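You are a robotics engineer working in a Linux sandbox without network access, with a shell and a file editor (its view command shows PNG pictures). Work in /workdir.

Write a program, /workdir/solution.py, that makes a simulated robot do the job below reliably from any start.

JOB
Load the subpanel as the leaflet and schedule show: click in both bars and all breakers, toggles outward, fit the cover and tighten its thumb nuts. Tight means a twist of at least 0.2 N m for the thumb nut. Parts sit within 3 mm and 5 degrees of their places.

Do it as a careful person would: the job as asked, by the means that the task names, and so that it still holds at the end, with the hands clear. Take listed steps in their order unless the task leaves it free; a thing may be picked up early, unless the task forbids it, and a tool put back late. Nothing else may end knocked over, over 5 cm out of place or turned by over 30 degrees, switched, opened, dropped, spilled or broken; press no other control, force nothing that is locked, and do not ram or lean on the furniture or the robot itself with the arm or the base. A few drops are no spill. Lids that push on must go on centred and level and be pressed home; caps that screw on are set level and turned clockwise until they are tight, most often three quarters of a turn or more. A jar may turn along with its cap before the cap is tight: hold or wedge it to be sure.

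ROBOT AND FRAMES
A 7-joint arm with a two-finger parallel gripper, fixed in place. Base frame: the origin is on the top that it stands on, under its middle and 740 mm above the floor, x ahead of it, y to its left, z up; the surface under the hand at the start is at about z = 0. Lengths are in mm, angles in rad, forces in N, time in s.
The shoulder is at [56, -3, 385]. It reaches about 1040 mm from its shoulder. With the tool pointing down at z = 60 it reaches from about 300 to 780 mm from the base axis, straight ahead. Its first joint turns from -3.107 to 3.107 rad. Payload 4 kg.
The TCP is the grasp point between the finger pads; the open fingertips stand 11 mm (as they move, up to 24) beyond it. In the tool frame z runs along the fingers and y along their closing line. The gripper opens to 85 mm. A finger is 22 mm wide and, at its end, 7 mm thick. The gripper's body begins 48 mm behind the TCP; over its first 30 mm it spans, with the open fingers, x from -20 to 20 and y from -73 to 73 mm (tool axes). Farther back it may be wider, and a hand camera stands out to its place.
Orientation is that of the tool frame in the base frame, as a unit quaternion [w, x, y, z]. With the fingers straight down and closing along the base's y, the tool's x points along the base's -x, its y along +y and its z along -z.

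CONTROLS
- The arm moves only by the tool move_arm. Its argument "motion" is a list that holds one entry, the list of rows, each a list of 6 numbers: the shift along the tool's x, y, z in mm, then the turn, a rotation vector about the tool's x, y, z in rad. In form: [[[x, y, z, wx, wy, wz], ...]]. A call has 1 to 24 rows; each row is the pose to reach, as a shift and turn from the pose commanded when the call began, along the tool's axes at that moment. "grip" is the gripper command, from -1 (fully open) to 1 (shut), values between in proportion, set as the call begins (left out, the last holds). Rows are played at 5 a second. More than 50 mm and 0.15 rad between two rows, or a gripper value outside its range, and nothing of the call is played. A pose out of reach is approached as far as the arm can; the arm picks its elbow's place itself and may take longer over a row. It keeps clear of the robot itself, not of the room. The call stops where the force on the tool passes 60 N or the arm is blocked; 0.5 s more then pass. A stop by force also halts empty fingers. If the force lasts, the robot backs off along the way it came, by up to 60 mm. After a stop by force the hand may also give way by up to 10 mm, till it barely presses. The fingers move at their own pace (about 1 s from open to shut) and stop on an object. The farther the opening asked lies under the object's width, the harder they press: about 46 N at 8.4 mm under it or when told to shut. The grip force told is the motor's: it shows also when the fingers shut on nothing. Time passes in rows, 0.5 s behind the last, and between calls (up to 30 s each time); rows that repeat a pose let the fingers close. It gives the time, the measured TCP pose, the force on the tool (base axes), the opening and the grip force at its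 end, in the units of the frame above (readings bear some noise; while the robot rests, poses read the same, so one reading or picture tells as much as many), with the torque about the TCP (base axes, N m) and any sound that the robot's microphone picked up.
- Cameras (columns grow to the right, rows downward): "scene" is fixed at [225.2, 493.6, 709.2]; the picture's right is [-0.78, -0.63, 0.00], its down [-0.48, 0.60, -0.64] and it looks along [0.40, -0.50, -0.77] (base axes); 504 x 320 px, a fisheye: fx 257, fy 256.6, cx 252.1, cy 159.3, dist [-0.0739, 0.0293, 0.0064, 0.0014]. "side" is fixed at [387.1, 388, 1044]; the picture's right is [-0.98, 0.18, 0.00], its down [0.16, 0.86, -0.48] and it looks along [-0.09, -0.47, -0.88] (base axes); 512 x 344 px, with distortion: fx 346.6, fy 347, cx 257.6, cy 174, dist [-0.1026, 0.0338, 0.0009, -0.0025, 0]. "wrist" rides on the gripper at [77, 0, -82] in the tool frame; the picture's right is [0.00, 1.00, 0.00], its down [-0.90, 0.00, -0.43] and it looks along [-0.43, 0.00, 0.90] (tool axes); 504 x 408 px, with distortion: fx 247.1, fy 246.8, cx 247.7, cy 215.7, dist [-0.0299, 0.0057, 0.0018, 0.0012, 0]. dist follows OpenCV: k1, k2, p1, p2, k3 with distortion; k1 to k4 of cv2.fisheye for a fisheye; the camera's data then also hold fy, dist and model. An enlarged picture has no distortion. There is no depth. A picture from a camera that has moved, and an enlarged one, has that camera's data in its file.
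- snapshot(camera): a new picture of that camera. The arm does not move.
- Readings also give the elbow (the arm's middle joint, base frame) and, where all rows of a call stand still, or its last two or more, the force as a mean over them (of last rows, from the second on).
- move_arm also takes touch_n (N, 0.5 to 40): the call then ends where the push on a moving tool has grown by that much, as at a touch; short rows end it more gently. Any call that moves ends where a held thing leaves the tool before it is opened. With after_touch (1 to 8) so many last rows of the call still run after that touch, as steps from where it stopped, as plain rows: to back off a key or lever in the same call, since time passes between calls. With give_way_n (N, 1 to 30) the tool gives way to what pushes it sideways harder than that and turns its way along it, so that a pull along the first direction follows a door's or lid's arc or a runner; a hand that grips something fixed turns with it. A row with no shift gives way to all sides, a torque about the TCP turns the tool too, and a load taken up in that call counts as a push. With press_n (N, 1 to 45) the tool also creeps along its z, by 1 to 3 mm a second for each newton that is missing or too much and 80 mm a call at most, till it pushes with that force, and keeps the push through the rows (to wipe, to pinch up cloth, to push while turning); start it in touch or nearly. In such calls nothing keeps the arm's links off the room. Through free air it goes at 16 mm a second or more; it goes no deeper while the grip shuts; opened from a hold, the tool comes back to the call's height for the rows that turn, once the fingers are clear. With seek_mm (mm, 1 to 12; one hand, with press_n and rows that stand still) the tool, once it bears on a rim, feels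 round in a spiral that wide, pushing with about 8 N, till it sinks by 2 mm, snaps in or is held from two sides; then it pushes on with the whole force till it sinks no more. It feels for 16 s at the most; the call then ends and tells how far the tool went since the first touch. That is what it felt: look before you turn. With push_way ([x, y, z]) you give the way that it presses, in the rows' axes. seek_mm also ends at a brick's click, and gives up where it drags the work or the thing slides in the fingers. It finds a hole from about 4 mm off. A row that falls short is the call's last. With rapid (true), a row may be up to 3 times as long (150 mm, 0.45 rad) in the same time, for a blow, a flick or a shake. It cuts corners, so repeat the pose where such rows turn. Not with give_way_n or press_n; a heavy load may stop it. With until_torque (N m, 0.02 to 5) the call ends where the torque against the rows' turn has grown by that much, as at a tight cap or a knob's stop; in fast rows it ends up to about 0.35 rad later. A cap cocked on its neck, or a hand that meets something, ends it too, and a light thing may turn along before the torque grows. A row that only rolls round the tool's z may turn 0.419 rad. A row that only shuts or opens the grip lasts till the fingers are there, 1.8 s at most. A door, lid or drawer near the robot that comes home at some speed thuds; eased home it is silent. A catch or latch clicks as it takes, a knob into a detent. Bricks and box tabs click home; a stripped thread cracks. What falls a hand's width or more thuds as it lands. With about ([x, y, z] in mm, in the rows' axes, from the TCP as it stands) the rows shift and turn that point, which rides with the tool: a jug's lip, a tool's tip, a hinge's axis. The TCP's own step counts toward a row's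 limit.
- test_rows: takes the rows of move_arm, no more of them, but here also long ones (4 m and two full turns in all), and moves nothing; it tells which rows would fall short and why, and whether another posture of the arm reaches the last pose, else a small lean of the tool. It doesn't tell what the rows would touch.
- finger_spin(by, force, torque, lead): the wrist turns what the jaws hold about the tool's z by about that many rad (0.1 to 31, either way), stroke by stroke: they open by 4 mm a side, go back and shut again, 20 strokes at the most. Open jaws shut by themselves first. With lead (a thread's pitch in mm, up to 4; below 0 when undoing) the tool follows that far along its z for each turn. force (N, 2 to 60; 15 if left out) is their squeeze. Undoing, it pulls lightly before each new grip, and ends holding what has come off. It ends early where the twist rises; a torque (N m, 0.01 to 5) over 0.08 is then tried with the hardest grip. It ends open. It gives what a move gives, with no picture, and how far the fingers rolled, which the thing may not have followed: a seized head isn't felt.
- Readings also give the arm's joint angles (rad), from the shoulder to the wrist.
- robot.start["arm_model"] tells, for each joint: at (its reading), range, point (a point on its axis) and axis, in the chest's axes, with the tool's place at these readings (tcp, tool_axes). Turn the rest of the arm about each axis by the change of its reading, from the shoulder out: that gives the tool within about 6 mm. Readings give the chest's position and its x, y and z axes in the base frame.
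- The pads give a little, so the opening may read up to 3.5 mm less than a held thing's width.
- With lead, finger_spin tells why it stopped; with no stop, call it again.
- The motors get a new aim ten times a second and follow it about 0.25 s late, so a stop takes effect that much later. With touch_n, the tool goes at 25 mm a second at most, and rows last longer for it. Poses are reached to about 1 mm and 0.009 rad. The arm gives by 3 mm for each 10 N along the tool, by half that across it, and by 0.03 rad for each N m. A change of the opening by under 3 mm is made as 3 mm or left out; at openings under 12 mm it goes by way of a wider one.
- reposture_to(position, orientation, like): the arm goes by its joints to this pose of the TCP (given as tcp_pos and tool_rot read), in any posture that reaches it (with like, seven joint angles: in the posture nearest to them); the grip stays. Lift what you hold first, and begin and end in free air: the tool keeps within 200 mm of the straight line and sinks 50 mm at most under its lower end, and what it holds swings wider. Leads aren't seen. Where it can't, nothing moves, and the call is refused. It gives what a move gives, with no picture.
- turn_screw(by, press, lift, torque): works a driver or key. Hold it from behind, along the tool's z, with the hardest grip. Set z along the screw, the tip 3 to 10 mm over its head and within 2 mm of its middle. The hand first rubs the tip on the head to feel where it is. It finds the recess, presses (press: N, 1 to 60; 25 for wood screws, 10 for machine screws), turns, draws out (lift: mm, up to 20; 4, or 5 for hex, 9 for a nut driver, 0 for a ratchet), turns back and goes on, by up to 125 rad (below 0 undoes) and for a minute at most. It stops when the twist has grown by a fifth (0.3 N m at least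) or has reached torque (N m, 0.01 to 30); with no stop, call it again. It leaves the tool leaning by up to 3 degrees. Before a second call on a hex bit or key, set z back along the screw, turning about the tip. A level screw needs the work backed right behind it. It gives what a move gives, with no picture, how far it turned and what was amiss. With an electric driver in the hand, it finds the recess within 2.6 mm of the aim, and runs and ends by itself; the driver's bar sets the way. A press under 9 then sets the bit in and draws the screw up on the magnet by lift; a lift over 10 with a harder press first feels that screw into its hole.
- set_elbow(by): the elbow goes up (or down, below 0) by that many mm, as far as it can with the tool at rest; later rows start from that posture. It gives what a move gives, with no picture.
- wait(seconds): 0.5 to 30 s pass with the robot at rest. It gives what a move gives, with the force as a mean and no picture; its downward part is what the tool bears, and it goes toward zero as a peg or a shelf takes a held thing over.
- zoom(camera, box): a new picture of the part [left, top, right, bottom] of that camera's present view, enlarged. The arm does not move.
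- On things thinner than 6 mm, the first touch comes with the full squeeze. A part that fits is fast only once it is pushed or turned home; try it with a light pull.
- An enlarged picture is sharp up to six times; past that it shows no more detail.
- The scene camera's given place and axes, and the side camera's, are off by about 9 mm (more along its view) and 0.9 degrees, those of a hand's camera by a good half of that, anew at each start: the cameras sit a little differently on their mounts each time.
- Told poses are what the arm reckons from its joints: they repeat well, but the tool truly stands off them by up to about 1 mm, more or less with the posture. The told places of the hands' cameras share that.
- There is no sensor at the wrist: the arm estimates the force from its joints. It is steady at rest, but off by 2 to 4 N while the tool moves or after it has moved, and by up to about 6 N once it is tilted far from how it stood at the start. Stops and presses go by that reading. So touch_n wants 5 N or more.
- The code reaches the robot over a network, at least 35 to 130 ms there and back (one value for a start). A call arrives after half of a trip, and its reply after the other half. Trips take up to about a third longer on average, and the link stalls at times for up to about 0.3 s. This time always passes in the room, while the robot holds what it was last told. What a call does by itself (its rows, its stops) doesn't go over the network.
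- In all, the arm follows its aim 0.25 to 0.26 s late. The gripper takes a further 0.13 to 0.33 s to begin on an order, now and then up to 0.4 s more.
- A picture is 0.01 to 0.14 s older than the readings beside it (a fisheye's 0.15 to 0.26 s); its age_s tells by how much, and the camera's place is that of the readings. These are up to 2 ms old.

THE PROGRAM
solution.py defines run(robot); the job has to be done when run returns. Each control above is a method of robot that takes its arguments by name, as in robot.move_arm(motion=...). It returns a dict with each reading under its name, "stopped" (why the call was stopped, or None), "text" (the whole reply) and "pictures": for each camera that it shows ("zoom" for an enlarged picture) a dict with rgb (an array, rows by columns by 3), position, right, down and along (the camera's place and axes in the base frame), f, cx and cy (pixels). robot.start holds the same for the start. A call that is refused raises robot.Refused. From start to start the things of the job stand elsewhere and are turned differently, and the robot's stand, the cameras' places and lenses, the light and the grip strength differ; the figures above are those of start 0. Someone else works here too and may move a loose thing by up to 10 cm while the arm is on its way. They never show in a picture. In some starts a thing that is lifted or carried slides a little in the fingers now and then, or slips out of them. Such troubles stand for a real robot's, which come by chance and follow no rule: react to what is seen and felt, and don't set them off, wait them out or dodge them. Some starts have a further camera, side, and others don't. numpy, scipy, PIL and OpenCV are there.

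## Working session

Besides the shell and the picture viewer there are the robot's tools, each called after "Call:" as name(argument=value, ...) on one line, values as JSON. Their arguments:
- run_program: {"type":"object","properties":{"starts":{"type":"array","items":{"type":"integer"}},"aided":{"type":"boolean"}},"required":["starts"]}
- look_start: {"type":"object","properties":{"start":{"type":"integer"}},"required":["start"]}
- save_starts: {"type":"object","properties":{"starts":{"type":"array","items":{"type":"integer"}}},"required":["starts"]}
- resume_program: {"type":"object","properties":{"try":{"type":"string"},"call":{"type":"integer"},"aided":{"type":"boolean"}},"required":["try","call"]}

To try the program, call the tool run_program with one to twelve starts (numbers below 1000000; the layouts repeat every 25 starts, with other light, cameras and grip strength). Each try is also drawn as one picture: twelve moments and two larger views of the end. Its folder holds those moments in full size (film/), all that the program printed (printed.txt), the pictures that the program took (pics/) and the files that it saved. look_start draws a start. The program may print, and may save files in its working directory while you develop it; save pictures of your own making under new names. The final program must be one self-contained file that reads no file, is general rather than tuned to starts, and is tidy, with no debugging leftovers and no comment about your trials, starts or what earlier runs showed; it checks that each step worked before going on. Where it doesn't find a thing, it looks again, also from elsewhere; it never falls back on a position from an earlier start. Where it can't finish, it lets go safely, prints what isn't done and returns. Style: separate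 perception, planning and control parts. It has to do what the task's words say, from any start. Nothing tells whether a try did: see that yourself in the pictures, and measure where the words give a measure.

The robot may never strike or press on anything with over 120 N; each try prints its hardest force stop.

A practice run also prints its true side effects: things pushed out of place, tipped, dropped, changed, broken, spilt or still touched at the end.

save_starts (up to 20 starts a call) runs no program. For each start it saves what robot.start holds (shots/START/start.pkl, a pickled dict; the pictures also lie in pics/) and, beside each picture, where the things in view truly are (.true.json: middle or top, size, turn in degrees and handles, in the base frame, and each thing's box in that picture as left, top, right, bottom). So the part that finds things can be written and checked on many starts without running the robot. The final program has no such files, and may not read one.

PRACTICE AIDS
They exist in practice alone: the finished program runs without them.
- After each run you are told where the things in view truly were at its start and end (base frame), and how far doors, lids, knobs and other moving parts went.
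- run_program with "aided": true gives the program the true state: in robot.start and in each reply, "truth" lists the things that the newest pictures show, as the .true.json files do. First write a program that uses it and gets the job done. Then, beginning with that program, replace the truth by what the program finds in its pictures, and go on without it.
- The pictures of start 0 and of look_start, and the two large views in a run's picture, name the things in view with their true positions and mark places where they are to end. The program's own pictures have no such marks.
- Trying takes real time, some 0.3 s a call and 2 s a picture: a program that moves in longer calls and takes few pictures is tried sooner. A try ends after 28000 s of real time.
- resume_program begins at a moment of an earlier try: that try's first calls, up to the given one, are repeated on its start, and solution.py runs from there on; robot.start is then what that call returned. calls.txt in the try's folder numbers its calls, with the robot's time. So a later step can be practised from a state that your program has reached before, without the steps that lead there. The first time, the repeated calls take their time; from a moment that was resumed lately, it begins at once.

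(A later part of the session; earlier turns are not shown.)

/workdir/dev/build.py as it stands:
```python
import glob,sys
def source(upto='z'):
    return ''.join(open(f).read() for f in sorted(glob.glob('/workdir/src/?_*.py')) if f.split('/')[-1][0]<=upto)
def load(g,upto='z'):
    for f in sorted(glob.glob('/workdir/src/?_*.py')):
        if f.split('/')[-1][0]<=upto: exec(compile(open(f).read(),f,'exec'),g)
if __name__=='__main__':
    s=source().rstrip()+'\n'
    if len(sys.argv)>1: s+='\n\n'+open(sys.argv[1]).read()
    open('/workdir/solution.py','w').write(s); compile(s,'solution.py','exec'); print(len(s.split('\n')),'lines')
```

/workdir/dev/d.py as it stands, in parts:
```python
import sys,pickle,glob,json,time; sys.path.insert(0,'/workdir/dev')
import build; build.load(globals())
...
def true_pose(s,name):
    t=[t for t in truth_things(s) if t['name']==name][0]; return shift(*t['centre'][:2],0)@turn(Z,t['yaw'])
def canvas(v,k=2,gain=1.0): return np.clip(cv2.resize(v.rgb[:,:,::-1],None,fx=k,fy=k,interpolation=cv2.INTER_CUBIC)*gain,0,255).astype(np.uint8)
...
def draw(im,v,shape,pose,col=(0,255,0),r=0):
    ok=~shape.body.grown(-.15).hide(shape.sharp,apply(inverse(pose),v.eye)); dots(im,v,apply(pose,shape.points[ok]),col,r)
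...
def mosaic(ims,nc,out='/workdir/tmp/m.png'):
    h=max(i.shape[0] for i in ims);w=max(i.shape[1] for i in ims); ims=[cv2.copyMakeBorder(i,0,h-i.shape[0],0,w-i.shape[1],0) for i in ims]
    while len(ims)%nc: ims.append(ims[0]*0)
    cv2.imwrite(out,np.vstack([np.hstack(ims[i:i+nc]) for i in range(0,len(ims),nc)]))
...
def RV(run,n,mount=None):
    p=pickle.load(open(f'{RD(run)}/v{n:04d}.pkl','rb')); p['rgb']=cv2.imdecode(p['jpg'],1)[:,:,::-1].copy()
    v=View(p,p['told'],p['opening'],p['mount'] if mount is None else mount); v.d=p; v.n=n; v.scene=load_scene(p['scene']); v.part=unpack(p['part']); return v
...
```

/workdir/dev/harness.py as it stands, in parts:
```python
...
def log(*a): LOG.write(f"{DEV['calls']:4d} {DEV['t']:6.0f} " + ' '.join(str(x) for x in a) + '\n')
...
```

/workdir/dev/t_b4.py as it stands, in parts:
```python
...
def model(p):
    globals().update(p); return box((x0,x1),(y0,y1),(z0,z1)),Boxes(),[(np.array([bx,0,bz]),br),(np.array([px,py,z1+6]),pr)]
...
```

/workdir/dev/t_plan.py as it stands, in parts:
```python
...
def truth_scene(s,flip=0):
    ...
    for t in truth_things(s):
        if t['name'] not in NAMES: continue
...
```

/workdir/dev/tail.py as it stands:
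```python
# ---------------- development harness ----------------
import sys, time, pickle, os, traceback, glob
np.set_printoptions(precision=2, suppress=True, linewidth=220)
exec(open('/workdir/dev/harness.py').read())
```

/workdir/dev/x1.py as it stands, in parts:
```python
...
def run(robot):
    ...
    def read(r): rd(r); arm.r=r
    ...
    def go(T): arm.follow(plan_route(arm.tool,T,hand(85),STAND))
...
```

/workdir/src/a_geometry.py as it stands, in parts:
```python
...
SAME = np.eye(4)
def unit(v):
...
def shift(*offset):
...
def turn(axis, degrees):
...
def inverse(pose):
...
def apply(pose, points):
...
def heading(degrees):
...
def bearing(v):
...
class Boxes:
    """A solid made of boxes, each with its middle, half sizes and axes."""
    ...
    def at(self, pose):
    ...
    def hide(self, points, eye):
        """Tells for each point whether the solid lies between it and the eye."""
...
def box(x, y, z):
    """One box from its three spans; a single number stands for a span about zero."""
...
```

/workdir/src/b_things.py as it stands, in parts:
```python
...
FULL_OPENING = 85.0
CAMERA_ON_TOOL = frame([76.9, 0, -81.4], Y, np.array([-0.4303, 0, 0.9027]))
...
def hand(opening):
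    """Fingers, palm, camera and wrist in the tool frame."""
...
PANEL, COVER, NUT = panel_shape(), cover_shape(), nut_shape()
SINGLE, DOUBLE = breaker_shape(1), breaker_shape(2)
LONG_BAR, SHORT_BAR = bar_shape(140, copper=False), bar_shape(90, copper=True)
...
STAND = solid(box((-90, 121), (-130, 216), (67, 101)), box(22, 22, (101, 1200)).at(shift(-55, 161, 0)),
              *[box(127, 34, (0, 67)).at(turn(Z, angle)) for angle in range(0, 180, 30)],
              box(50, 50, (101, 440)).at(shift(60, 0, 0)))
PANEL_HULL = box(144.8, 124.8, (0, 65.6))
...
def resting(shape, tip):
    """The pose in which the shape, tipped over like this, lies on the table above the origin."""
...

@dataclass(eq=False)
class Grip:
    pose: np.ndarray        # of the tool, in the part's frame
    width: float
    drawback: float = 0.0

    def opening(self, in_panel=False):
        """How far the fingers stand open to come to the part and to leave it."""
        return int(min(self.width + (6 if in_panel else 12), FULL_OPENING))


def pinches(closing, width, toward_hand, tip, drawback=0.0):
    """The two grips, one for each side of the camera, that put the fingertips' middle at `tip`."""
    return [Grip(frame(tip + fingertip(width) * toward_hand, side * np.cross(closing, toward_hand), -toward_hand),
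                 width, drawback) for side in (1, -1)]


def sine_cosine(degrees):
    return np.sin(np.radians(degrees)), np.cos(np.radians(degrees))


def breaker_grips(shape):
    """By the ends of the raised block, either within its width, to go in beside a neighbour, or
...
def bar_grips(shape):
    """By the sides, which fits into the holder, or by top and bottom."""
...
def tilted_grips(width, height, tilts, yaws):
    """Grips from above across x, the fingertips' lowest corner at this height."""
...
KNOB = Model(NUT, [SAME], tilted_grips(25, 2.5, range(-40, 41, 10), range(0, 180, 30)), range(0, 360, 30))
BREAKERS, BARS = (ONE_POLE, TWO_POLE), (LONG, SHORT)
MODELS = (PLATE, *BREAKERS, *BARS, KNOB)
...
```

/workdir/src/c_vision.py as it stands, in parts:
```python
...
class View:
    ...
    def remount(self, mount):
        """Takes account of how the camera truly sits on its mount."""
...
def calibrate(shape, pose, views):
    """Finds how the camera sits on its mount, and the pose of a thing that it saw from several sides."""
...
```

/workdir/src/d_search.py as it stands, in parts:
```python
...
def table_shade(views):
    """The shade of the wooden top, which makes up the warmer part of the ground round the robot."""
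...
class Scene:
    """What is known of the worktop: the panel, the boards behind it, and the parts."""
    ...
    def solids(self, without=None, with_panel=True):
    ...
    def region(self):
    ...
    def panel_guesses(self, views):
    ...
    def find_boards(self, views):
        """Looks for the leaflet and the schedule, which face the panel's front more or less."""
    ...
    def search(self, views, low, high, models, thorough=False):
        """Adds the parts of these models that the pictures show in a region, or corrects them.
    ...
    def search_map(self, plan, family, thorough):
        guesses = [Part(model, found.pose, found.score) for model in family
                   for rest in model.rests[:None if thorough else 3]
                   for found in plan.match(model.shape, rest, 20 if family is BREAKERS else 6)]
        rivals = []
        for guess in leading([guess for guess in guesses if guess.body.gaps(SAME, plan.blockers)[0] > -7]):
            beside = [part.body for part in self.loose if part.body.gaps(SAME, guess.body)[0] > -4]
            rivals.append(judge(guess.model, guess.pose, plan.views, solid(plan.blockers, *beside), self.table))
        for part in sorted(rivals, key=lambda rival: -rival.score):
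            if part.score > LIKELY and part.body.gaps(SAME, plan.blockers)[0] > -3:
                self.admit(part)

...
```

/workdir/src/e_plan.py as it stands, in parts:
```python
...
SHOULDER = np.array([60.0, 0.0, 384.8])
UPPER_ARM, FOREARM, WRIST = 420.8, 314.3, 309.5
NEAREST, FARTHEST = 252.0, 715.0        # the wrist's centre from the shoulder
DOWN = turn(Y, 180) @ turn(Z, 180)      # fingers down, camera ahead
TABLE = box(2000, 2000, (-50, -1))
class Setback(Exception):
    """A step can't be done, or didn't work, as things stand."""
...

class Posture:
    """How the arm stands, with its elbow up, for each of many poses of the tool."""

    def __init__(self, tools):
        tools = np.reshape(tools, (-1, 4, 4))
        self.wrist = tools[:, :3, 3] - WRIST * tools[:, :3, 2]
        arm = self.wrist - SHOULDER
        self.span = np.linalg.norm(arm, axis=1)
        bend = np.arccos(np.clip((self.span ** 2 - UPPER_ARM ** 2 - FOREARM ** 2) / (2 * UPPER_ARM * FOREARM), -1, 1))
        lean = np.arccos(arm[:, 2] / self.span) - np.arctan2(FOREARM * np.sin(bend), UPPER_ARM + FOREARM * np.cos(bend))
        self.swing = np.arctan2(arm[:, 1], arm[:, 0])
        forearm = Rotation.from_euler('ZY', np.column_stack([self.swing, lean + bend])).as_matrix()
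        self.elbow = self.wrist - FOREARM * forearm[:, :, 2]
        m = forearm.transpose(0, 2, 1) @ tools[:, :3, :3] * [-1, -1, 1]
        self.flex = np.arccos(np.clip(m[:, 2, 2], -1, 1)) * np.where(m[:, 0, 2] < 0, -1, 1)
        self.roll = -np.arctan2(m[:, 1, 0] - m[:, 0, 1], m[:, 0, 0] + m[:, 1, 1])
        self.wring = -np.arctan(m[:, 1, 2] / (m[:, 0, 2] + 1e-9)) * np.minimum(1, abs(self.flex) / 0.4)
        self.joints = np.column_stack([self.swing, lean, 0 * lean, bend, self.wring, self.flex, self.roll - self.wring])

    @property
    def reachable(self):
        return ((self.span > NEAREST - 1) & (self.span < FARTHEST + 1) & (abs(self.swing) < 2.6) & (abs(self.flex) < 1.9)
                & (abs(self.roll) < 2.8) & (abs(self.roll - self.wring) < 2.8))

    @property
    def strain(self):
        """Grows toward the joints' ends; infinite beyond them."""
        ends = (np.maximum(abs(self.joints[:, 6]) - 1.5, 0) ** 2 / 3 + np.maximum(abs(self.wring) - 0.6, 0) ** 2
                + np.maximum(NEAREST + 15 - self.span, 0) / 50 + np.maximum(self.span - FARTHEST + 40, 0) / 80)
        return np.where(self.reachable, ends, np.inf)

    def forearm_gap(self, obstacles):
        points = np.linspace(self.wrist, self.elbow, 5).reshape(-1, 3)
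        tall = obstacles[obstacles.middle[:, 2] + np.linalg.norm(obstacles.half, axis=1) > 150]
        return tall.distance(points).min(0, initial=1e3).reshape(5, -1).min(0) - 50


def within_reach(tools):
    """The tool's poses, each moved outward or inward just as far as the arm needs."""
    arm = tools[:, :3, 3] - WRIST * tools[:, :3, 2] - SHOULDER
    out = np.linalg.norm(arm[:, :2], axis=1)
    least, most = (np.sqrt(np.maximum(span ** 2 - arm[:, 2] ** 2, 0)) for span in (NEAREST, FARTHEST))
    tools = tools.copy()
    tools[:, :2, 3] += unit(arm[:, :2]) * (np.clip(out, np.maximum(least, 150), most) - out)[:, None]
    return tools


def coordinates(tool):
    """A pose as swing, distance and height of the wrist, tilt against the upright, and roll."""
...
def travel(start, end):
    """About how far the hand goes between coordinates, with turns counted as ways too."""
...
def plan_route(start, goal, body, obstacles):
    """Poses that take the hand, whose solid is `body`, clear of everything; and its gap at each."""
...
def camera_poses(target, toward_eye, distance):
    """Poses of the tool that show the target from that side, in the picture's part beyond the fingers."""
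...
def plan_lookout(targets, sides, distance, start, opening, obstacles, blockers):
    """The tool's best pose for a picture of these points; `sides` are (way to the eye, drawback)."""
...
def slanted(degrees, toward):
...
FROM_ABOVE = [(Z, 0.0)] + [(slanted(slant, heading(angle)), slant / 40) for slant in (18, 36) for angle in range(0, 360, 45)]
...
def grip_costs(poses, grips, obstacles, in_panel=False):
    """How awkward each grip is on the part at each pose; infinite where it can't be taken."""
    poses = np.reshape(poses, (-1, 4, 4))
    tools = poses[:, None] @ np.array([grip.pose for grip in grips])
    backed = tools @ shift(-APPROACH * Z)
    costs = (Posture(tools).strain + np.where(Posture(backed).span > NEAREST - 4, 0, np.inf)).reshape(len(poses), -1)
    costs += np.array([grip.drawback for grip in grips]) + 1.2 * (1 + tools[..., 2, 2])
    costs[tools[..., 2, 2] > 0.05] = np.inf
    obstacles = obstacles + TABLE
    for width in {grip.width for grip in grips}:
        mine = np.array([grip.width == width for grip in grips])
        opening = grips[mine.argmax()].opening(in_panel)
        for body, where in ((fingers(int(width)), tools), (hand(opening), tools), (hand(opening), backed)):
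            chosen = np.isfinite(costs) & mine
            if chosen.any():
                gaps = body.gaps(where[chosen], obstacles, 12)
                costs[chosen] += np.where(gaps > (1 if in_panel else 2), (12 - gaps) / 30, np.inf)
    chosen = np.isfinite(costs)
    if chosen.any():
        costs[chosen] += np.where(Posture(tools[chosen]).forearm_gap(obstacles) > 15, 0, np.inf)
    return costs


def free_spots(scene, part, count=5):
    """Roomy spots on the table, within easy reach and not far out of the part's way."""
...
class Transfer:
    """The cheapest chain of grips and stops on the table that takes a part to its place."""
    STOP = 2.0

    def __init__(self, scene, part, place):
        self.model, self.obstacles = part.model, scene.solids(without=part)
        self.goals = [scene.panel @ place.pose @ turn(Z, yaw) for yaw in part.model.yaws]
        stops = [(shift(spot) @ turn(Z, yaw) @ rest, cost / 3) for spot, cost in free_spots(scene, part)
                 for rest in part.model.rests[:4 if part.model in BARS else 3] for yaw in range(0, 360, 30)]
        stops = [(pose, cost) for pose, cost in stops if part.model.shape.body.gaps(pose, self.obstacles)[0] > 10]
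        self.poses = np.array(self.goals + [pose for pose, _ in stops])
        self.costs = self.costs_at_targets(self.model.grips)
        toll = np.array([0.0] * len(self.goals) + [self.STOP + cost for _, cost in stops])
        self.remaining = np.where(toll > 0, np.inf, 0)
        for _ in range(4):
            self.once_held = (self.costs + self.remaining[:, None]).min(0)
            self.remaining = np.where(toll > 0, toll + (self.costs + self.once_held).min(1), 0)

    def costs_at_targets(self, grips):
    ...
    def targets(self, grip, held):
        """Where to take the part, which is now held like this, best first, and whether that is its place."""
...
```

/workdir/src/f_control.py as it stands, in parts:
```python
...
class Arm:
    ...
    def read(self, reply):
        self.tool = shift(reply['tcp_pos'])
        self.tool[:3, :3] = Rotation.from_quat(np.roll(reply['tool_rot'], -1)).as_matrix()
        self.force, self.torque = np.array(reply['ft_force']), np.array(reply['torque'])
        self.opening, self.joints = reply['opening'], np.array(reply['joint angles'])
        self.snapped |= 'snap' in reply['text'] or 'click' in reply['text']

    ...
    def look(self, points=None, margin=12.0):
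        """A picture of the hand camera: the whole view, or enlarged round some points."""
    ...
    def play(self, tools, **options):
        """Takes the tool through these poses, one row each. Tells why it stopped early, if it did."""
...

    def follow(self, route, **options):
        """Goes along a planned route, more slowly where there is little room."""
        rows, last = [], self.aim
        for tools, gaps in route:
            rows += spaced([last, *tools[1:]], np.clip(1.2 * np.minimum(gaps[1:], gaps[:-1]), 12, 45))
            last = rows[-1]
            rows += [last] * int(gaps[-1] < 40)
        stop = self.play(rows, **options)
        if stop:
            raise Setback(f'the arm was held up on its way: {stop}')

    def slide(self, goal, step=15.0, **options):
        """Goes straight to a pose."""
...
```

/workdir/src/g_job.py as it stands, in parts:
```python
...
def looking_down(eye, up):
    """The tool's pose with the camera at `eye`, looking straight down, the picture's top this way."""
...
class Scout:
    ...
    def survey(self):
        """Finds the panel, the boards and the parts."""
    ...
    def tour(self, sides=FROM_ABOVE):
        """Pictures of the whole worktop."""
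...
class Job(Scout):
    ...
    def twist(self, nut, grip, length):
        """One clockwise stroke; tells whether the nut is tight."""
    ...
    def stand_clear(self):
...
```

```bash
cd /workdir && python - <<'EOF'
import re
def sub(f,a,b,n=1):
    s=open(f).read(); assert s.count(a)>=1,(f,a); assert n!=1 or s.count(a)==1,(f,a,s.count(a)); open(f,'w').write(s.replace(a,b))
open('dev/ed.py','w').write('''def sub(f,a,b,n=1):
    f='/workdir/'+f if '/' in f else __import__('glob').glob(f'/workdir/src/{f}_*.py')[0]
    s=open(f).read(); assert s.count(a)>=1,(f,a); assert n!=1 or s.count(a)==1,(f,a,s.count(a)); open(f,'w').write(s.replace(a,b))
def between(f,a,b,new):
    f='/workdir/'+f if '/' in f else __import__('glob').glob(f'/workdir/src/{f}_*.py')[0]
    s=open(f).read(); assert s.count(a)==1,(a,s.count(a)); i=s.index(a); j=s.index(b,i+1) if b else len(s); open(f,'w').write(s[:i]+new+s[j:])
''')
EOF
cat > /tmp/e.py <<'EOF'
import sys; sys.path.insert(0,'/workdir/dev')
from ed import *
between('b','@dataclass(eq=False)\nclass Model:','BREAKERS, BARS =','''@dataclass(eq=False)
class Model:
    """A shape of part, with the ways that it can be gripped, lie on the table, and be turned in its place."""
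    shape: Shape
    grips: list
    yaws: tuple = (0,)
    lying: tuple = (SAME,)      # how it may be found
    fallen: tuple = ()          # how else it may lie after a fall
    parked: tuple = (SAME,)     # how it may be set down

    def rests(self, tips):
        return [resting(self.shape, tip) for tip in tips]


ON_SIDE, ON_END = (turn(X, 90), turn(X, -90)), (turn(Y, 90), turn(Y, -90))
ONE_POLE, TWO_POLE = (Model(shape, breaker_grips(shape), (0,), (SAME, *ON_SIDE), ON_END, (SAME, *ON_SIDE))
                      for shape in (SINGLE, DOUBLE))
LONG, SHORT = (Model(shape, bar_grips(shape), (0, 180), (SAME, turn(Y, 90)), (),
                     (SAME, turn(Y, 90), turn(Y, -90), turn(X, 90), turn(X, -90))) for shape in (LONG_BAR, SHORT_BAR))
PLATE = Model(COVER, tilted_grips(16, 4.5, range(-40, 41, 10), [0]), (0, 180))
KNOB = Model(NUT, tilted_grips(25, 2.5, range(-40, 41, 10), range(0, 180, 30)), range(0, 360, 30))
''')
sub('d','for rest in model.rests[:None if thorough else 3]','for rest in model.rests(model.lying + model.fallen * thorough)')
sub('e','''        stops = [(shift(spot) @ turn(Z, yaw) @ rest, cost / 3) for spot, cost in free_spots(scene, part)
                 for rest in part.model.rests[:4 if part.model in BARS else 3] for yaw in range(0, 360, 30)]''',
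'''        stops = [(shift(spot) @ turn(Z, yaw) @ rest, cost / 3) for spot, cost in free_spots(scene, part)
                 for rest in part.model.rests(part.model.parked) for yaw in range(0, 360, 30)]''')
sub('e','''        self.goals = [scene.panel @ place.pose @ turn(Z, yaw) for yaw in part.model.yaws]''',
'''        self.goals = [scene.panel @ place.pose @ turn(Z, yaw) for yaw in part.model.yaws] if place else []''')
sub('e','''        self.remaining = np.where(toll > 0, np.inf, 0)
        for _ in range(4):
            self.once_held = (self.costs + self.remaining[:, None]).min(0)
            self.remaining = np.where(toll > 0, toll + (self.costs + self.once_held).min(1), 0)
''','''        self.remaining = np.where(toll > 0, np.inf, 0) if place else toll
        for _ in range(4):
            self.once_held = (self.costs + self.remaining[:, None]).min(0)
            if place:
                self.remaining = np.where(toll > 0, toll + (self.costs + self.once_held).min(1), 0)
''')
sub('e','''takes a part to its place."""''','''takes a part to its place, or,
    with no place, just out of the way."""''')
sub('e','''    poses = np.reshape(poses, (-1, 4, 4))
    tools = poses[:, None] @''','''    poses = np.reshape(poses, (-1, 4, 4))
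    if not len(poses):
        return np.zeros((0, len(grips)))
    tools = poses[:, None] @''')
between('e','class Posture:','    def forearm_gap','''class Posture:
    """How the arm stands, with its elbow up, for each of many poses of the tool."""

    def __init__(self, tools):
        tools = np.reshape(tools, (-1, 4, 4))
        self.wrist = tools[:, :3, 3] - WRIST * tools[:, :3, 2]
        arm = self.wrist - SHOULDER
        self.span = np.linalg.norm(arm, axis=1)
        self.swing = np.arctan2(arm[:, 1], arm[:, 0])
        bend = np.arccos(np.clip((self.span ** 2 - UPPER_ARM ** 2 - FOREARM ** 2) / (2 * UPPER_ARM * FOREARM), -1, 1))
        self.lean = (np.arccos(arm[:, 2] / self.span)
                     - np.arctan2(FOREARM * np.sin(bend), UPPER_ARM + FOREARM * np.cos(bend)))
        forearm = Rotation.from_euler('ZY', np.column_stack([self.swing, self.lean + bend])).as_matrix()
        self.elbow = self.wrist - FOREARM * forearm[:, :, 2]
        m = forearm.transpose(0, 2, 1) @ tools[:, :3, :3] * [-1, -1, 1]
        self.flex = np.arccos(np.clip(m[:, 2, 2], -1, 1)) * np.where(m[:, 0, 2] < 0, -1, 1)
        self.roll = -np.arctan2(m[:, 1, 0] - m[:, 0, 1], m[:, 0, 0] + m[:, 1, 1])
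        self.wring = -np.arctan(m[:, 1, 2] / (m[:, 0, 2] + 1e-9)) * np.minimum(1, abs(self.flex) / 0.4)
        self.joints = np.column_stack([self.swing, self.lean, 0 * bend, bend, self.wring, self.flex,
                                       self.roll - self.wring])

    @property
    def reachable(self):
        return ((self.span > NEAREST - 1) & (self.span < FARTHEST + 1) & (self.lean > LEAST_LEAN - 0.02)
                & (abs(self.swing) < 2.6) & (abs(self.flex) < 1.9)
                & (abs(self.roll) < 2.8) & (abs(self.joints[:, 6]) < 2.8))

    @property
    def strain(self):
        """Grows toward the joints' ends; infinite beyond them."""
        ends = (np.maximum(abs(self.joints[:, 6]) - 1.5, 0) ** 2 / 3 + np.maximum(abs(self.wring) - 0.6, 0) ** 2
                + np.maximum(NEAREST + 15 - self.span, 0) / 50 + np.maximum(self.span - FARTHEST + 40, 0) / 80
                + np.maximum(0.35 - self.lean, 0) * 2)
        return np.where(self.reachable, ends, np.inf)

''')
sub('e','''DOWN = turn''','''LEAST_LEAN = 0.17                       # of the upper arm, in rad: more upright, the elbow wanders off
DOWN = turn''')
sub('e','''    tools = tools.copy()
    tools[:, :2, 3] += unit(arm[:, :2]) * (np.clip(out, np.maximum(least, 150), most) - out)[:, None]''',
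'''    drop = arm[:, 2] - UPPER_ARM * np.cos(LEAST_LEAN)
    least = np.maximum(least, UPPER_ARM * np.sin(LEAST_LEAN) + np.sqrt(np.maximum(FOREARM ** 2 - drop ** 2, 0)))
    tools = tools.copy()
    tools[:, :2, 3] += unit(arm[:, :2]) * (np.clip(out, np.maximum(least, 150), most) - out)[:, None]''')
sub('f','''        stop = self.play(rows, **options)
        if stop:
            raise Setback(f'the arm was held up on its way: {stop}')
''','''        for piece in np.array_split(rows, len(rows) // 24 + 1):
            stop = self.play(piece)
            if stop:
                raise Setback(f'the arm was held up on its way: {stop}')
            if Posture(self.tool).elbow[0, 2] - self.elbow[2] > 10:
                self.read(self.robot.set_elbow(by=300))
''')
sub('f','def follow(self, route, **options):','def follow(self, route):')
sub('f','''more slowly where there is little room."""''','''more slowly where there is little room, and keeps the elbow up."""''')
sub('f',"self.opening, self.joints = reply['opening'], np.array(reply['joint angles'])","self.opening, self.joints, self.elbow = reply['opening'], np.array(reply['joint angles']), reply['elbow']")
EOF
python /tmp/e.py; sed -i 's/m\.rests\[0 if t\[.tilt.\]<45 else 1 if m in BARS else 1+flip\]/m.rests(m.lying)[0 if t["tilt"]<45 else 1 if m in BARS else 1+flip]/' dev/t_plan.py
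cat > dev/t1.py <<'EOF'
from t_plan import *
for s in range(25):
    P=true_pose(s,'subpanel'); middle=P[:3,3]; outward=bearing(middle-SHOULDER)
    out=[]
    for slant,h in ((0,380),):
      tools = within_reach(np.array([looking_down(middle - 50 * heading(outward + roll) + h * Z, heading(outward + roll)) for roll in range(-150, 151, 10)]))
      ps=Posture(tools); eyes=(tools@CAMERA_ON_TOOL)[:,:3,3]
      print(s,round(np.linalg.norm((middle-SHOULDER)[:2])),np.linalg.norm((eyes-middle)[15:,:2],axis=1).round()[::3],ps.strain[15::3])
    if s>7: break
EOF
python dev/t1.py
```

```text
0 298 [135. 109.  50.  50.  50.  50.] [0.36 0.42 0.54 0.3  0.45  inf]
1 231 [203. 164.  78.  50.  50.  50.] [0.36 0.51 0.62 0.54 0.51  inf]
2 278 [155. 127.  55.  50.  50.  50.] [0.36 0.44 0.57 0.35 0.46  inf]
3 237 [197. 160.  75.  50.  50.  50.] [0.36 0.5  0.62 0.52 0.5   inf]
4 354 [80. 64. 50. 50. 50. 50.] [0.36 0.4  0.33 0.25 0.4   inf]
5 269 [164. 134.  59.  50.  50.  50.] [0.36 0.45 0.58 0.39 0.47  inf]
6 267 [167. 136.  60.  50.  50.  50.] [0.36 0.45 0.58 0.4  0.47  inf]
7 285 [148. 121.  53.  50.  50.  50.] [0.36 0.43 0.56 0.32 0.46  inf]
8 269 [164. 134.  59.  50.  50.  50.] [0.36 0.45 0.58 0.39 0.47  inf]
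```

```bash
cd /workdir && cat > /tmp/e.py <<'EOF'
import sys; sys.path.insert(0,'/workdir/dev')
from ed import *
between('e','def plan_lookout(','def slanted(','''def plan_lookout(targets, sides, distance, start, opening, obstacles, blockers=Boxes(), roll=None):
    """The tool's best pose for a picture of these points; `sides` are (way to the eye, drawback)."""
    middle, best, here = targets.mean(0), (np.inf, None), coordinates(start)
    for toward_eye, drawback in sides:
        tools = camera_poses(middle, toward_eye, distance)
        posture = Posture(tools)
        cost = drawback + posture.strain + 4 * blockers.hide(targets, middle + distance * toward_eye).mean()
        cost += (travel(here, np.array([coordinates(tool) for tool in tools])) / 800 if roll is None
                 else 3 * abs(posture.roll - roll))
        if cost.min() < best[0]:
            gaps = np.minimum(hand(opening).gaps(tools, obstacles + TABLE), posture.forearm_gap(obstacles))
            cost[gaps < 25] = np.inf
            best = min(best, (cost.min(), tools[cost.argmin()]), key=lambda pair: pair[0])
    if best[1] is None:
        raise Setback('no place to look from')
    return best[1]


def overlook(swing, distance=480):
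    """A pose high over everything, from which the camera sees the worktop on that side."""
    return shift(SHOULDER * X + distance * heading(swing) + 400 * Z) @ turn(Z, swing) @ turn(Y, -12) @ DOWN


''')
between('g','def looking_down(','class Scout:','')
between('g','    def survey(self):','    def tour(','''    def survey(self):
        """Finds the panel, the boards and the parts."""
        arm, views = self.arm, []
        arm.slide(shift(max(0, 395 - arm.tool[2, 3]) * Z) @ arm.tool @ twist(arm.joints[6] / 3 * Z), 45)
        for distance in (480, 580):
            for swing in np.linspace(-105, 93, 7)[::-1 if arm.tool[1, 3] > 0 else 1]:
                self.go(overlook(swing, distance), self.TALL)
                views.append(arm.look())
            self.scene = Scene(table_shade(views))
            if any(self.measure_panel(guess, views) for guess in self.scene.panel_guesses(views)[:2]):
                break
        else:
            raise Setback('the panel is not to be seen')
        self.scene.find_boards(views)
        views += self.tour()
        self.scene.find_boards(views)
        self.scene.search(views, *self.scene.region(), MODELS)

    def measure_panel(self, guess, views):
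        """Looks at the panel from four sides, which also tells how the camera sits on its mount."""
        arm, corners, close = self.arm, PANEL_HULL.at(guess).corners(), []
        above, low = overlook(bearing(guess[:3, 3] - SHOULDER)), STAND + box(2000, 2000, (0, 150))
        self.go(above, self.TALL)
        for roll in (-2.2, -0.8, 0.8, 2.2):
            self.go(plan_lookout(corners, FROM_ABOVE, 370, arm.tool, int(FULL_OPENING), low, roll=roll), low)
            close.append(arm.look(corners))
        self.go(above, low)
        mount, found = max((calibrate(PANEL, guess @ turn(Z, yaw), close) for yaw in (0, 180)),
                           key=lambda result: result[1].score)
        if found.score < 0.4:
            return False
        self.scene.panel, arm.mount = found.pose, mount
        for view in views:
            view.remount(mount)
        return True

''')
between('g','    def stand_clear(self):','def run(','''    def stand_clear(self):
        self.go(overlook(np.clip(bearing(self.arm.tool[:3, 3] - SHOULDER), -90, 90)))


''')
EOF
python /tmp/e.py
cat > dev/t1.py <<'EOF'
from t_plan import *
for s in range(25):
    P=true_pose(s,'subpanel'); corners=PANEL_HULL.at(P).corners(); sc=truth_scene(s)
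    above, low = overlook(bearing(P[:3, 3] - SHOULDER)), STAND + box(2000, 2000, (0, 150))
    tool=above; out=[]; g=99
    for roll in (-2.2, -0.8, 0.8, 2.2,None):
        goal=plan_lookout(corners, FROM_ABOVE, 370, tool, 85, low, roll=roll) if roll else above
        r=plan_route(tool,goal,hand(85),low); tool=goal
        g=min(g,min(hand(85).gaps(t,sc.solids(),99).min() for t,_ in r))
        e=(goal@CAMERA_ON_TOOL)[:3,3]-P[:3,3]
        out.append(f'{len(r)} {np.degrees(np.arccos(unit(e)[2])):.0f} {Posture(goal).roll[0]:.1f} l={Posture(goal).lean[0]:.2f} z={goal[2,3]:.0f}|')
    print(s,round(g),*out[:4])
EOF
python dev/t1.py
```

```text
0 99 1 0 -2.1 l=0.28 z=302| 1 17 -0.8 l=0.26 z=303| 1 17 0.9 l=0.31 z=296| 1 0 2.2 l=0.31 z=302|
1 99 1 17 -2.2 l=0.57 z=284| 1 17 -0.8 l=0.15 z=297| 1 33 0.8 l=0.59 z=269| 1 17 2.2 l=0.60 z=279|
2 99 1 17 -2.2 l=0.43 z=296| 1 17 -0.9 l=0.21 z=291| 1 33 0.8 l=0.52 z=255| 1 0 2.3 l=0.29 z=302|
3 99 1 17 -2.2 l=0.58 z=284| 1 17 -0.8 l=0.15 z=302| 1 33 0.8 l=0.61 z=269| 1 17 2.2 l=0.33 z=296|
4 99 1 0 -2.2 l=0.42 z=302| 1 17 -0.7 l=0.40 z=301| 1 17 0.8 l=0.43 z=300| 1 0 2.0 l=0.38 z=302|
5 99 1 0 -2.2 l=0.24 z=302| 1 17 -0.9 l=0.25 z=297| 1 17 0.7 l=0.22 z=299| 1 0 2.2 l=0.23 z=302|
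6 99 1 17 -2.2 l=0.41 z=296| 1 33 -0.9 l=0.34 z=279| 1 33 0.8 l=0.50 z=255| 1 17 2.2 l=0.51 z=291|
7 99 1 17 -2.2 l=0.45 z=296| 1 17 -0.8 l=0.20 z=291| 1 17 0.7 l=0.23 z=303| 1 0 2.3 l=0.31 z=302|
8 99 1 0 -2.2 l=0.24 z=302| 1 17 -0.9 l=0.25 z=297| 1 17 0.7 l=0.22 z=299| 1 0 2.2 l=0.23 z=302|
9 99 1 17 -2.2 l=0.36 z=296| 1 33 -0.9 l=0.55 z=276| 1 33 0.9 l=0.59 z=273| 1 17 2.2 l=0.56 z=285|
10 99 1 17 -2.2 l=0.46 z=296| 1 17 -0.8 l=0.23 z=291| 1 17 0.7 l=0.24 z=303| 1 0 2.3 l=0.31 z=302|
11 99 1 0 -2.1 l=0.28 z=302| 1 17 -0.8 l=0.27 z=294| 1 17 0.7 l=0.28 z=301| 1 0 2.2 l=0.31 z=302|
12 99 1 17 -2.3 l=0.45 z=296| 1 17 -0.9 l=0.23 z=291| 1 33 0.8 l=0.52 z=255| 1 0 2.3 l=0.30 z=302|
13 99 1 0 -2.2 l=0.42 z=302| 1 17 -0.7 l=0.40 z=301| 1 17 0.8 l=0.43 z=300| 1 0 2.0 l=0.38 z=302|
14 99 1 0 -2.2 l=0.38 z=302| 1 17 -0.8 l=0.36 z=301| 1 17 0.8 l=0.38 z=300| 1 0 2.3 l=0.40 z=302|
15 99 1 0 -2.3 l=0.31 z=302| 1 17 -0.8 l=0.31 z=299| 1 17 0.8 l=0.28 z=302| 1 17 2.2 l=0.71 z=284|
16 99 1 0 -2.1 l=0.33 z=302| 1 17 -0.8 l=0.26 z=304| 1 17 0.8 l=0.34 z=294| 1 0 2.2 l=0.34 z=302|
17 99 1 0 -2.2 l=0.42 z=302| 1 17 -0.7 l=0.40 z=301| 1 17 0.8 l=0.43 z=300| 1 0 2.0 l=0.38 z=302|
18 99 1 0 -2.2 l=0.42 z=302| 1 17 -0.7 l=0.40 z=301| 1 17 0.8 l=0.43 z=300| 1 0 2.0 l=0.38 z=302|
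19 99 1 17 -2.2 l=0.59 z=284| 1 17 -0.8 l=0.16 z=302| 1 33 0.8 l=0.34 z=256| 1 17 2.2 l=0.34 z=296|
20 99 1 17 -2.2 l=0.42 z=296| 1 33 -0.8 l=0.35 z=279| 1 33 0.8 l=0.51 z=255| 1 17 2.3 l=0.52 z=291|
21 99 1 17 -2.2 l=0.46 z=296| 1 17 -0.8 l=0.23 z=291| 1 17 0.7 l=0.24 z=303| 1 0 2.3 l=0.31 z=302|
22 99 1 0 -2.2 l=0.30 z=302| 1 17 -0.8 l=0.23 z=304| 1 17 0.9 l=0.30 z=294| 1 0 2.2 l=0.30 z=302|
23 99 1 0 -2.2 l=0.30 z=302| 1 17 -0.8 l=0.22 z=304| 1 17 0.9 l=0.30 z=294| 1 0 2.2 l=0.30 z=302|
24 99 1 17 -2.2 l=0.39 z=296| 1 33 -0.8 l=0.32 z=279| 1 33 0.8 l=0.63 z=273| 1 17 2.2 l=0.50 z=291|
```

```bash
cd /workdir && python dev/build.py dev/tail.py && cat > dev/lg.sh <<'EOF'
#!/bin/bash
# usage: lg.sh run [from_call] [to_call] [all]
f=$(ls -d /workdir/runs/$1* | head -1)/log.txt
awk -v a=${2:-0} -v b=${3:-99999} '/^ *[0-9]+ +[0-9]+ /{n=$1} n>=a && n<=b' $f | grep -v " pic " | if [ -z "$4" ]; then grep -v "^ *[0-9]* *[0-9]*    \. \|track -> gone  cpu\|search ->"; else cat; fi | sed 's/  */ /g' | cut -c1-${W:-190}
EOF
chmod +x dev/lg.sh
```

```text
1832 lines
```

Call:
run_program(starts=[8], aided=true)

```text
start 8: the program ran to its end; ended at 314 s after 175 calls; force stops 0; side effects: sub ground is still touched; picture: runs/020_start8/film.png
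truly, at the start (base frame, mm): subpanel middle [310.0, 100.0, 42.0], turned -90.0 degrees; panel cover middle [254.0, -234.0, 9.0], turned -92.0 degrees; neutral bar middle [469.0, -1.0, 7.0], turned 7.0 degrees; ground bar middle [503.0, -310.0, 7.0], turned -79.0 degrees; dryer breaker middle [370.0, 407.0, 25.0], turned -4.0 degrees; fifteen amp breaker middle [284.0, 457.0, 34.0], turned -88.0 degrees; ground fault breaker middle [96.0, 306.0, 12.0], turned -78.0 degrees; fifteen amp breaker middle [240.0, 633.0, 12.0], turned -148.0 degrees; fifteen amp breaker middle [200.0, 503.0, 12.0], turned -44.0 degrees; ground fault breaker middle [462.0, 301.0, 12.0], turned 42.0 degrees; twenty amp breaker middle [486.0, 587.0, 12.0], turned -151.0 degrees; arc fault breaker middle [88.0, 418.0, 12.0], turned -173.0 degrees; twenty amp breaker middle [350.0, 561.0, 12.0], turned -99.0 degrees; range breaker middle [491.0, 477.0, 25.0], turned 100.0 degrees; arc fault breaker middle [212.0, 317.0, 12.0], turned 119.0 degrees; twenty amp breaker middle [360.0, 286.0, 12.0], turned 33.0 degrees
truly, at the end (base frame, mm): subpanel middle [310.0, 100.0, 42.0], turned -90.0 degrees; panel cover middle [254.0, -234.0, 9.0], turned -92.0 degrees; neutral bar middle [310.0, 213.0, 47.0], turned 90.0 degrees; ground bar middle [442.0, -264.0, 369.0], turned 144.0 degrees; dryer breaker middle [370.0, 407.0, 25.0], turned -4.0 degrees; fifteen amp breaker middle [284.0, 457.0, 34.0], turned -88.0 degrees; ground fault breaker middle [96.0, 306.0, 12.0], turned -78.0 degrees; fifteen amp breaker middle [240.0, 633.0, 12.0], turned -148.0 degrees; fifteen amp breaker middle [200.0, 503.0, 12.0], turned -44.0 degrees; ground fault breaker middle [462.0, 301.0, 12.0], turned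 42.0 degrees; twenty amp breaker middle [486.0, 587.0, 12.0], turned -151.0 degrees; arc fault breaker middle [88.0, 418.0, 12.0], turned -173.0 degrees; twenty amp breaker middle [350.0, 561.0, 12.0], turned -99.0 degrees; range breaker middle [491.0, 477.0, 25.0], turned 100.0 degrees; arc fault breaker middle [212.0, 317.0, 12.0], turned 119.0 degrees; twenty amp breaker middle [360.0, 286.0, 12.0], turned 33.0 degrees
neutral bar, left holder: it keeps shifting in the fingers; trying again
ground bar, right holder: no clear route; trying again
ground bar, right holder: something lies where it was to be set down; trying again
Stopped: something lies where it was to be set down. Not done: ground bar (right holder); dryer breaker (left column, place 1); 15 A breaker (left col
step 1 t=314 real=280
```

```bash
cd /workdir && dev/lg.sh 020 | grep -v "^<"
```

```text
 28 47 measure_panel -> (True, array([-1.2, 0.1, 1. , -0.2, 0.2, -0.9]), array([310.8, 99.5, 0. , 0. , 0. , -89.5])) cpu=1.9
 28 47 tour 
 47 81 survey -> 2 boards
 47 81 fill ===== 0 neutral bar left holder
 47 81 inspect <neutral b [468 -3 7] -x s=0.53 g=1.4 scr=0.0>
 56 113 inspect -> <neutral b [469 -1 7] -x s=0.75 g=0.3 scr=1.0> cpu=3.2
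 56 113 pick_up <neutral b [469 -1 7] -x s=0.75 g=0.3 scr=1.0>
 60 124 fit pick_up s=0.79 seen=0.52 [-1.5 2.4 0.5 0.1 -0. 0. ]
 68 133 pick_up -> w=18 tilt=15 cpu=0.1
 72 144 fit check_hold s=0.29 seen=0.40 [-5.9 -0.8 0.1 0.3 0. -4. ]
 72 144 fit check_hold s=0.55 seen=0.14 [-27.9 -3. 0.3 0.9 0.3 21.5]
 72 144 fit check_hold s=0.36 seen=0.21 [ 8.4 -5.6 0.2 0.1 0. -2.6]
 72 144 fit check_hold s=0.29 seen=0.42 [21.8 16.7 1.6 -1.1 0. 21.5]
 72 144 fit check_hold s=0.31 seen=0.42 [ 3.7 6.8 0.2 -0.4 -0. 15.2]
 72 144 fit check_hold s=0.31 seen=0.41 [-6.1 5.4 0.2 -0.4 0.1 3.8]
 72 144 fit check_hold s=0.58 seen=0.40 [ 1.4 -4. 0.9 -0.2 0.1 -0.1]
 72 144 fit check_hold s=0.53 seen=0.40 [-15.3 -1.8 1.2 -0.3 0.2 -14.1]
 72 144 fit check_hold s=0.53 seen=0.11 [ 3.1 13. -0.4 -0.5 0. 2.2]
 72 144 fit check_hold s=0.76 seen=0.11 [ 8.5 16.4 0.2 0.2 0.1 2.7]
 72 144 fit check_hold s=0.69 seen=0.08 [ 5.2 13.5 0.2 0.2 0. -4.3]
 72 144 fit check_hold s=0.68 seen=0.10 [-8.8 4.7 -0.3 -0.3 0.1 -6.2]
 74 145 fit check_hold s=0.58 seen=0.40 [-2.8 1.8 0.3 0.1 0. -0.9]
 74 145 carry -> place=False tilt=75 cpu=0.4
 74 145 set_down 
 76 147 let_go snapped=False
 79 151 pick_up <neutral b [ 46 577 70] +y s=0.75 g=0.3 scr=1.0>
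 84 167 fit pick_up s=0.81 seen=0.55 [ 2.6 -0.5 -0.2 0.1 1.6 0.3]
 92 176 pick_up -> w=14 tilt=60 cpu=0.2
 96 184 fit check_hold s=0.70 seen=0.36 [ 0.2 -4.1 -6.5 -3. -0.1 0.2]
 98 186 fit check_hold s=0.72 seen=0.36 [-0. 3.2 -2.1 -0. 0.1 -0. ]
 100 187 fit check_hold s=0.78 seen=0.36 [ 0.3 -3.3 -0.7 0.4 0.1 0.5]
 100 187 SETBACK it keeps shifting in the fingers
 100 187 PRINT neutral bar, left holder: it keeps shifting in the fingers; trying again
 100 187 recover 
 103 197 fit check_hold s=0.65 seen=0.29 [-0. 2.4 -1.9 4.6 -0.1 -0.3]
 105 201 fit check_hold s=0.69 seen=0.31 [ 0.1 1.2 5.1 -2.7 0.2 0.3]
 107 203 fit check_hold s=0.55 seen=0.27 [-0.6 1.6 -1.6 2.7 -0.2 -0.4]
 107 203 carry -> place=False tilt=29 cpu=0.3
 107 203 set_down 
 109 206 let_go snapped=False
 111 208 inspect <neutral b [ 534 -198 9] +z s=0.75 g=0.3 scr=1.0>
 114 211 inspect -> <neutral b [ 534 -200 9] +z s=0.85 g=0.4 scr=1.2> cpu=4.0
 114 211 pick_up <neutral b [ 534 -200 9] +z s=0.85 g=0.4 scr=1.2>
 117 224 fit pick_up s=0.70 seen=0.48 [ 0. -1.1 -0.1 0. 0. -0.1]
 125 234 pick_up -> w=14 tilt=0 cpu=0.1
 127 238 fit check_hold s=0.66 seen=0.33 [-0.1 -0.7 1.3 0.8 -0. 0.1]
 127 238 carry -> place=True tilt=0 cpu=0.1
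 127 238 install 
 127 238 fit install s=0.68 seen=0.35 [-0.3 0.9 0. 0.1 -0. 0. ]
 135 247 let_go snapped=True
 138 251 fill ===== 1 ground bar right holder
 138 251 inspect <ground ba [ 504 -311 7] -x s=0.64 g=1.2 scr=0.0>
 142 257 noroute
 142 257 PRINT ground bar, right holder: no clear route; trying again
 142 257 recover 
 142 257 inspect <ground ba [ 503 -310 7] -x s=0.83 g=0.3 scr=0.0>
 149 267 inspect -> <ground ba [ 503 -310 7] +x s=0.83 g=0.2 scr=0.7> cpu=2.8
 149 267 pick_up <ground ba [ 503 -310 7] +x s=0.83 g=0.2 scr=0.7>
 150 270 noroute
 152 275 fit pick_up s=0.86 seen=0.53 [-0.1 -1.1 -0.6 0.2 0. -0.1]
 157 281 pick_up -> w=18 tilt=30 cpu=0.5
 162 291 fit check_hold s=0.38 seen=0.38 [-1.7 -0.2 0. 0.5 0.1 5.6]
 162 291 fit check_hold s=0.25 seen=0.28 [ 9.6 2.8 0.2 0. -0. 0.1]
 162 291 fit check_hold s=0.26 seen=0.32 [12.6 1.2 0.5 0.1 -0.1 -4.8]
 162 291 fit check_hold s=0.23 seen=0.33 [ 5.7 -1.5 0.2 -0.3 -0. -0.3]
 162 291 fit check_hold s=0.27 seen=0.33 [11.3 1.6 0. 0.1 0. 19.2]
 162 291 fit check_hold s=0.22 seen=0.34 [ 5.1 -1.4 0.2 -0.3 -0.1 17.3]
 162 291 fit check_hold s=0.40 seen=0.36 [ 2. 1.7 0.4 -0.2 -0.1 10.7]
 162 291 fit check_hold s=0.47 seen=0.16 [ -4.3 -20.3 -0.1 -0.1 0. -3.9]
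 162 291 fit check_hold s=0.58 seen=0.16 [ -2.9 -26.2 0. 0. 0. 2.8]
 162 291 fit check_hold s=0.64 seen=0.16 [ 8.4 -2.8 0.1 0.1 0. 10.9]
 162 291 fit check_hold s=0.42 seen=0.48 [-5.3 -6.4 0.2 0.4 -0.1 -5.5]
 162 291 fit check_hold s=0.48 seen=0.53 [-5.1 5.5 0.3 0.4 -0.1 4.6]
 164 293 fit check_hold s=0.65 seen=0.16 [ 0.2 -1.7 0.1 0.1 -0.1 0.1]
 164 293 carry -> place=False tilt=35 cpu=0.3
 164 293 set_down 
 167 297 SETBACK something lies where it was to be set down
 167 297 PRINT ground bar, right holder: something lies where it was to be set down; trying again
 167 297 recover 
 170 305 fit check_hold s=0.56 seen=0.12 [-0.5 -1.8 0.1 0. -0. 2. ]
 170 305 carry -> place=False tilt=35 cpu=0.1
 170 305 set_down 
 173 309 SETBACK something lies where it was to be set down
 173 309 PRINT Stopped: something lies where it was to be set down. Not done: ground bar (right holder); dryer breaker (left column, place 1); 15 A breaker (left column, place 2); ground fau
 175 314 PRINT step 1 t=314 real=280
```

```bash
cd /workdir && cat > dev/v_hold.py <<'EOF'
from d import *
run=sys.argv[1]; ims=[]
for n in map(int,sys.argv[2:]):
    v=RV(run,n); im=canvas(v,1)
    if v.d['held']:
        pose=v.tool@inverse(v.d['held'][0]); draw(im,v,v.part.model.shape,pose)
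        t=[t for t in v.d['truth'] if np.linalg.norm(np.array(t.get('centre',[0,0,0]))-apply(pose,v.part.model.shape.middle))<40] if v.d['truth'] else []
        print(n,apply(pose,v.part.model.shape.middle),[(x['name'],x['centre']) for x in t])
    cv2.putText(im,str(n),(4,16),0,.6,(0,0,255),2); ims.append(im)
mosaic(ims,3 if len(ims)!=4 else 2)
EOF
python dev/v_hold.py 020 72 96 100 103 127 162
```

```text
72 [ 46.21 577.29  96.24] [('neutral bar', [46.0, 578.0, 94.0])]
96 [309.8  211.94  91.81] [('neutral bar', [310.0, 212.0, 89.0])]
100 [309.37 212.55  91.58] [('neutral bar', [311.0, 213.0, 95.0])]
103 [ 532.88 -198.89   34.96] [('neutral bar', [537.0, -200.0, 39.0])]
127 [308.75 212.05  91.86] [('neutral bar', [309.0, 212.0, 92.0])]
162 [ 553.39 -218.95   70.51] [('ground bar', [553.0, -219.0, 45.0])]
```

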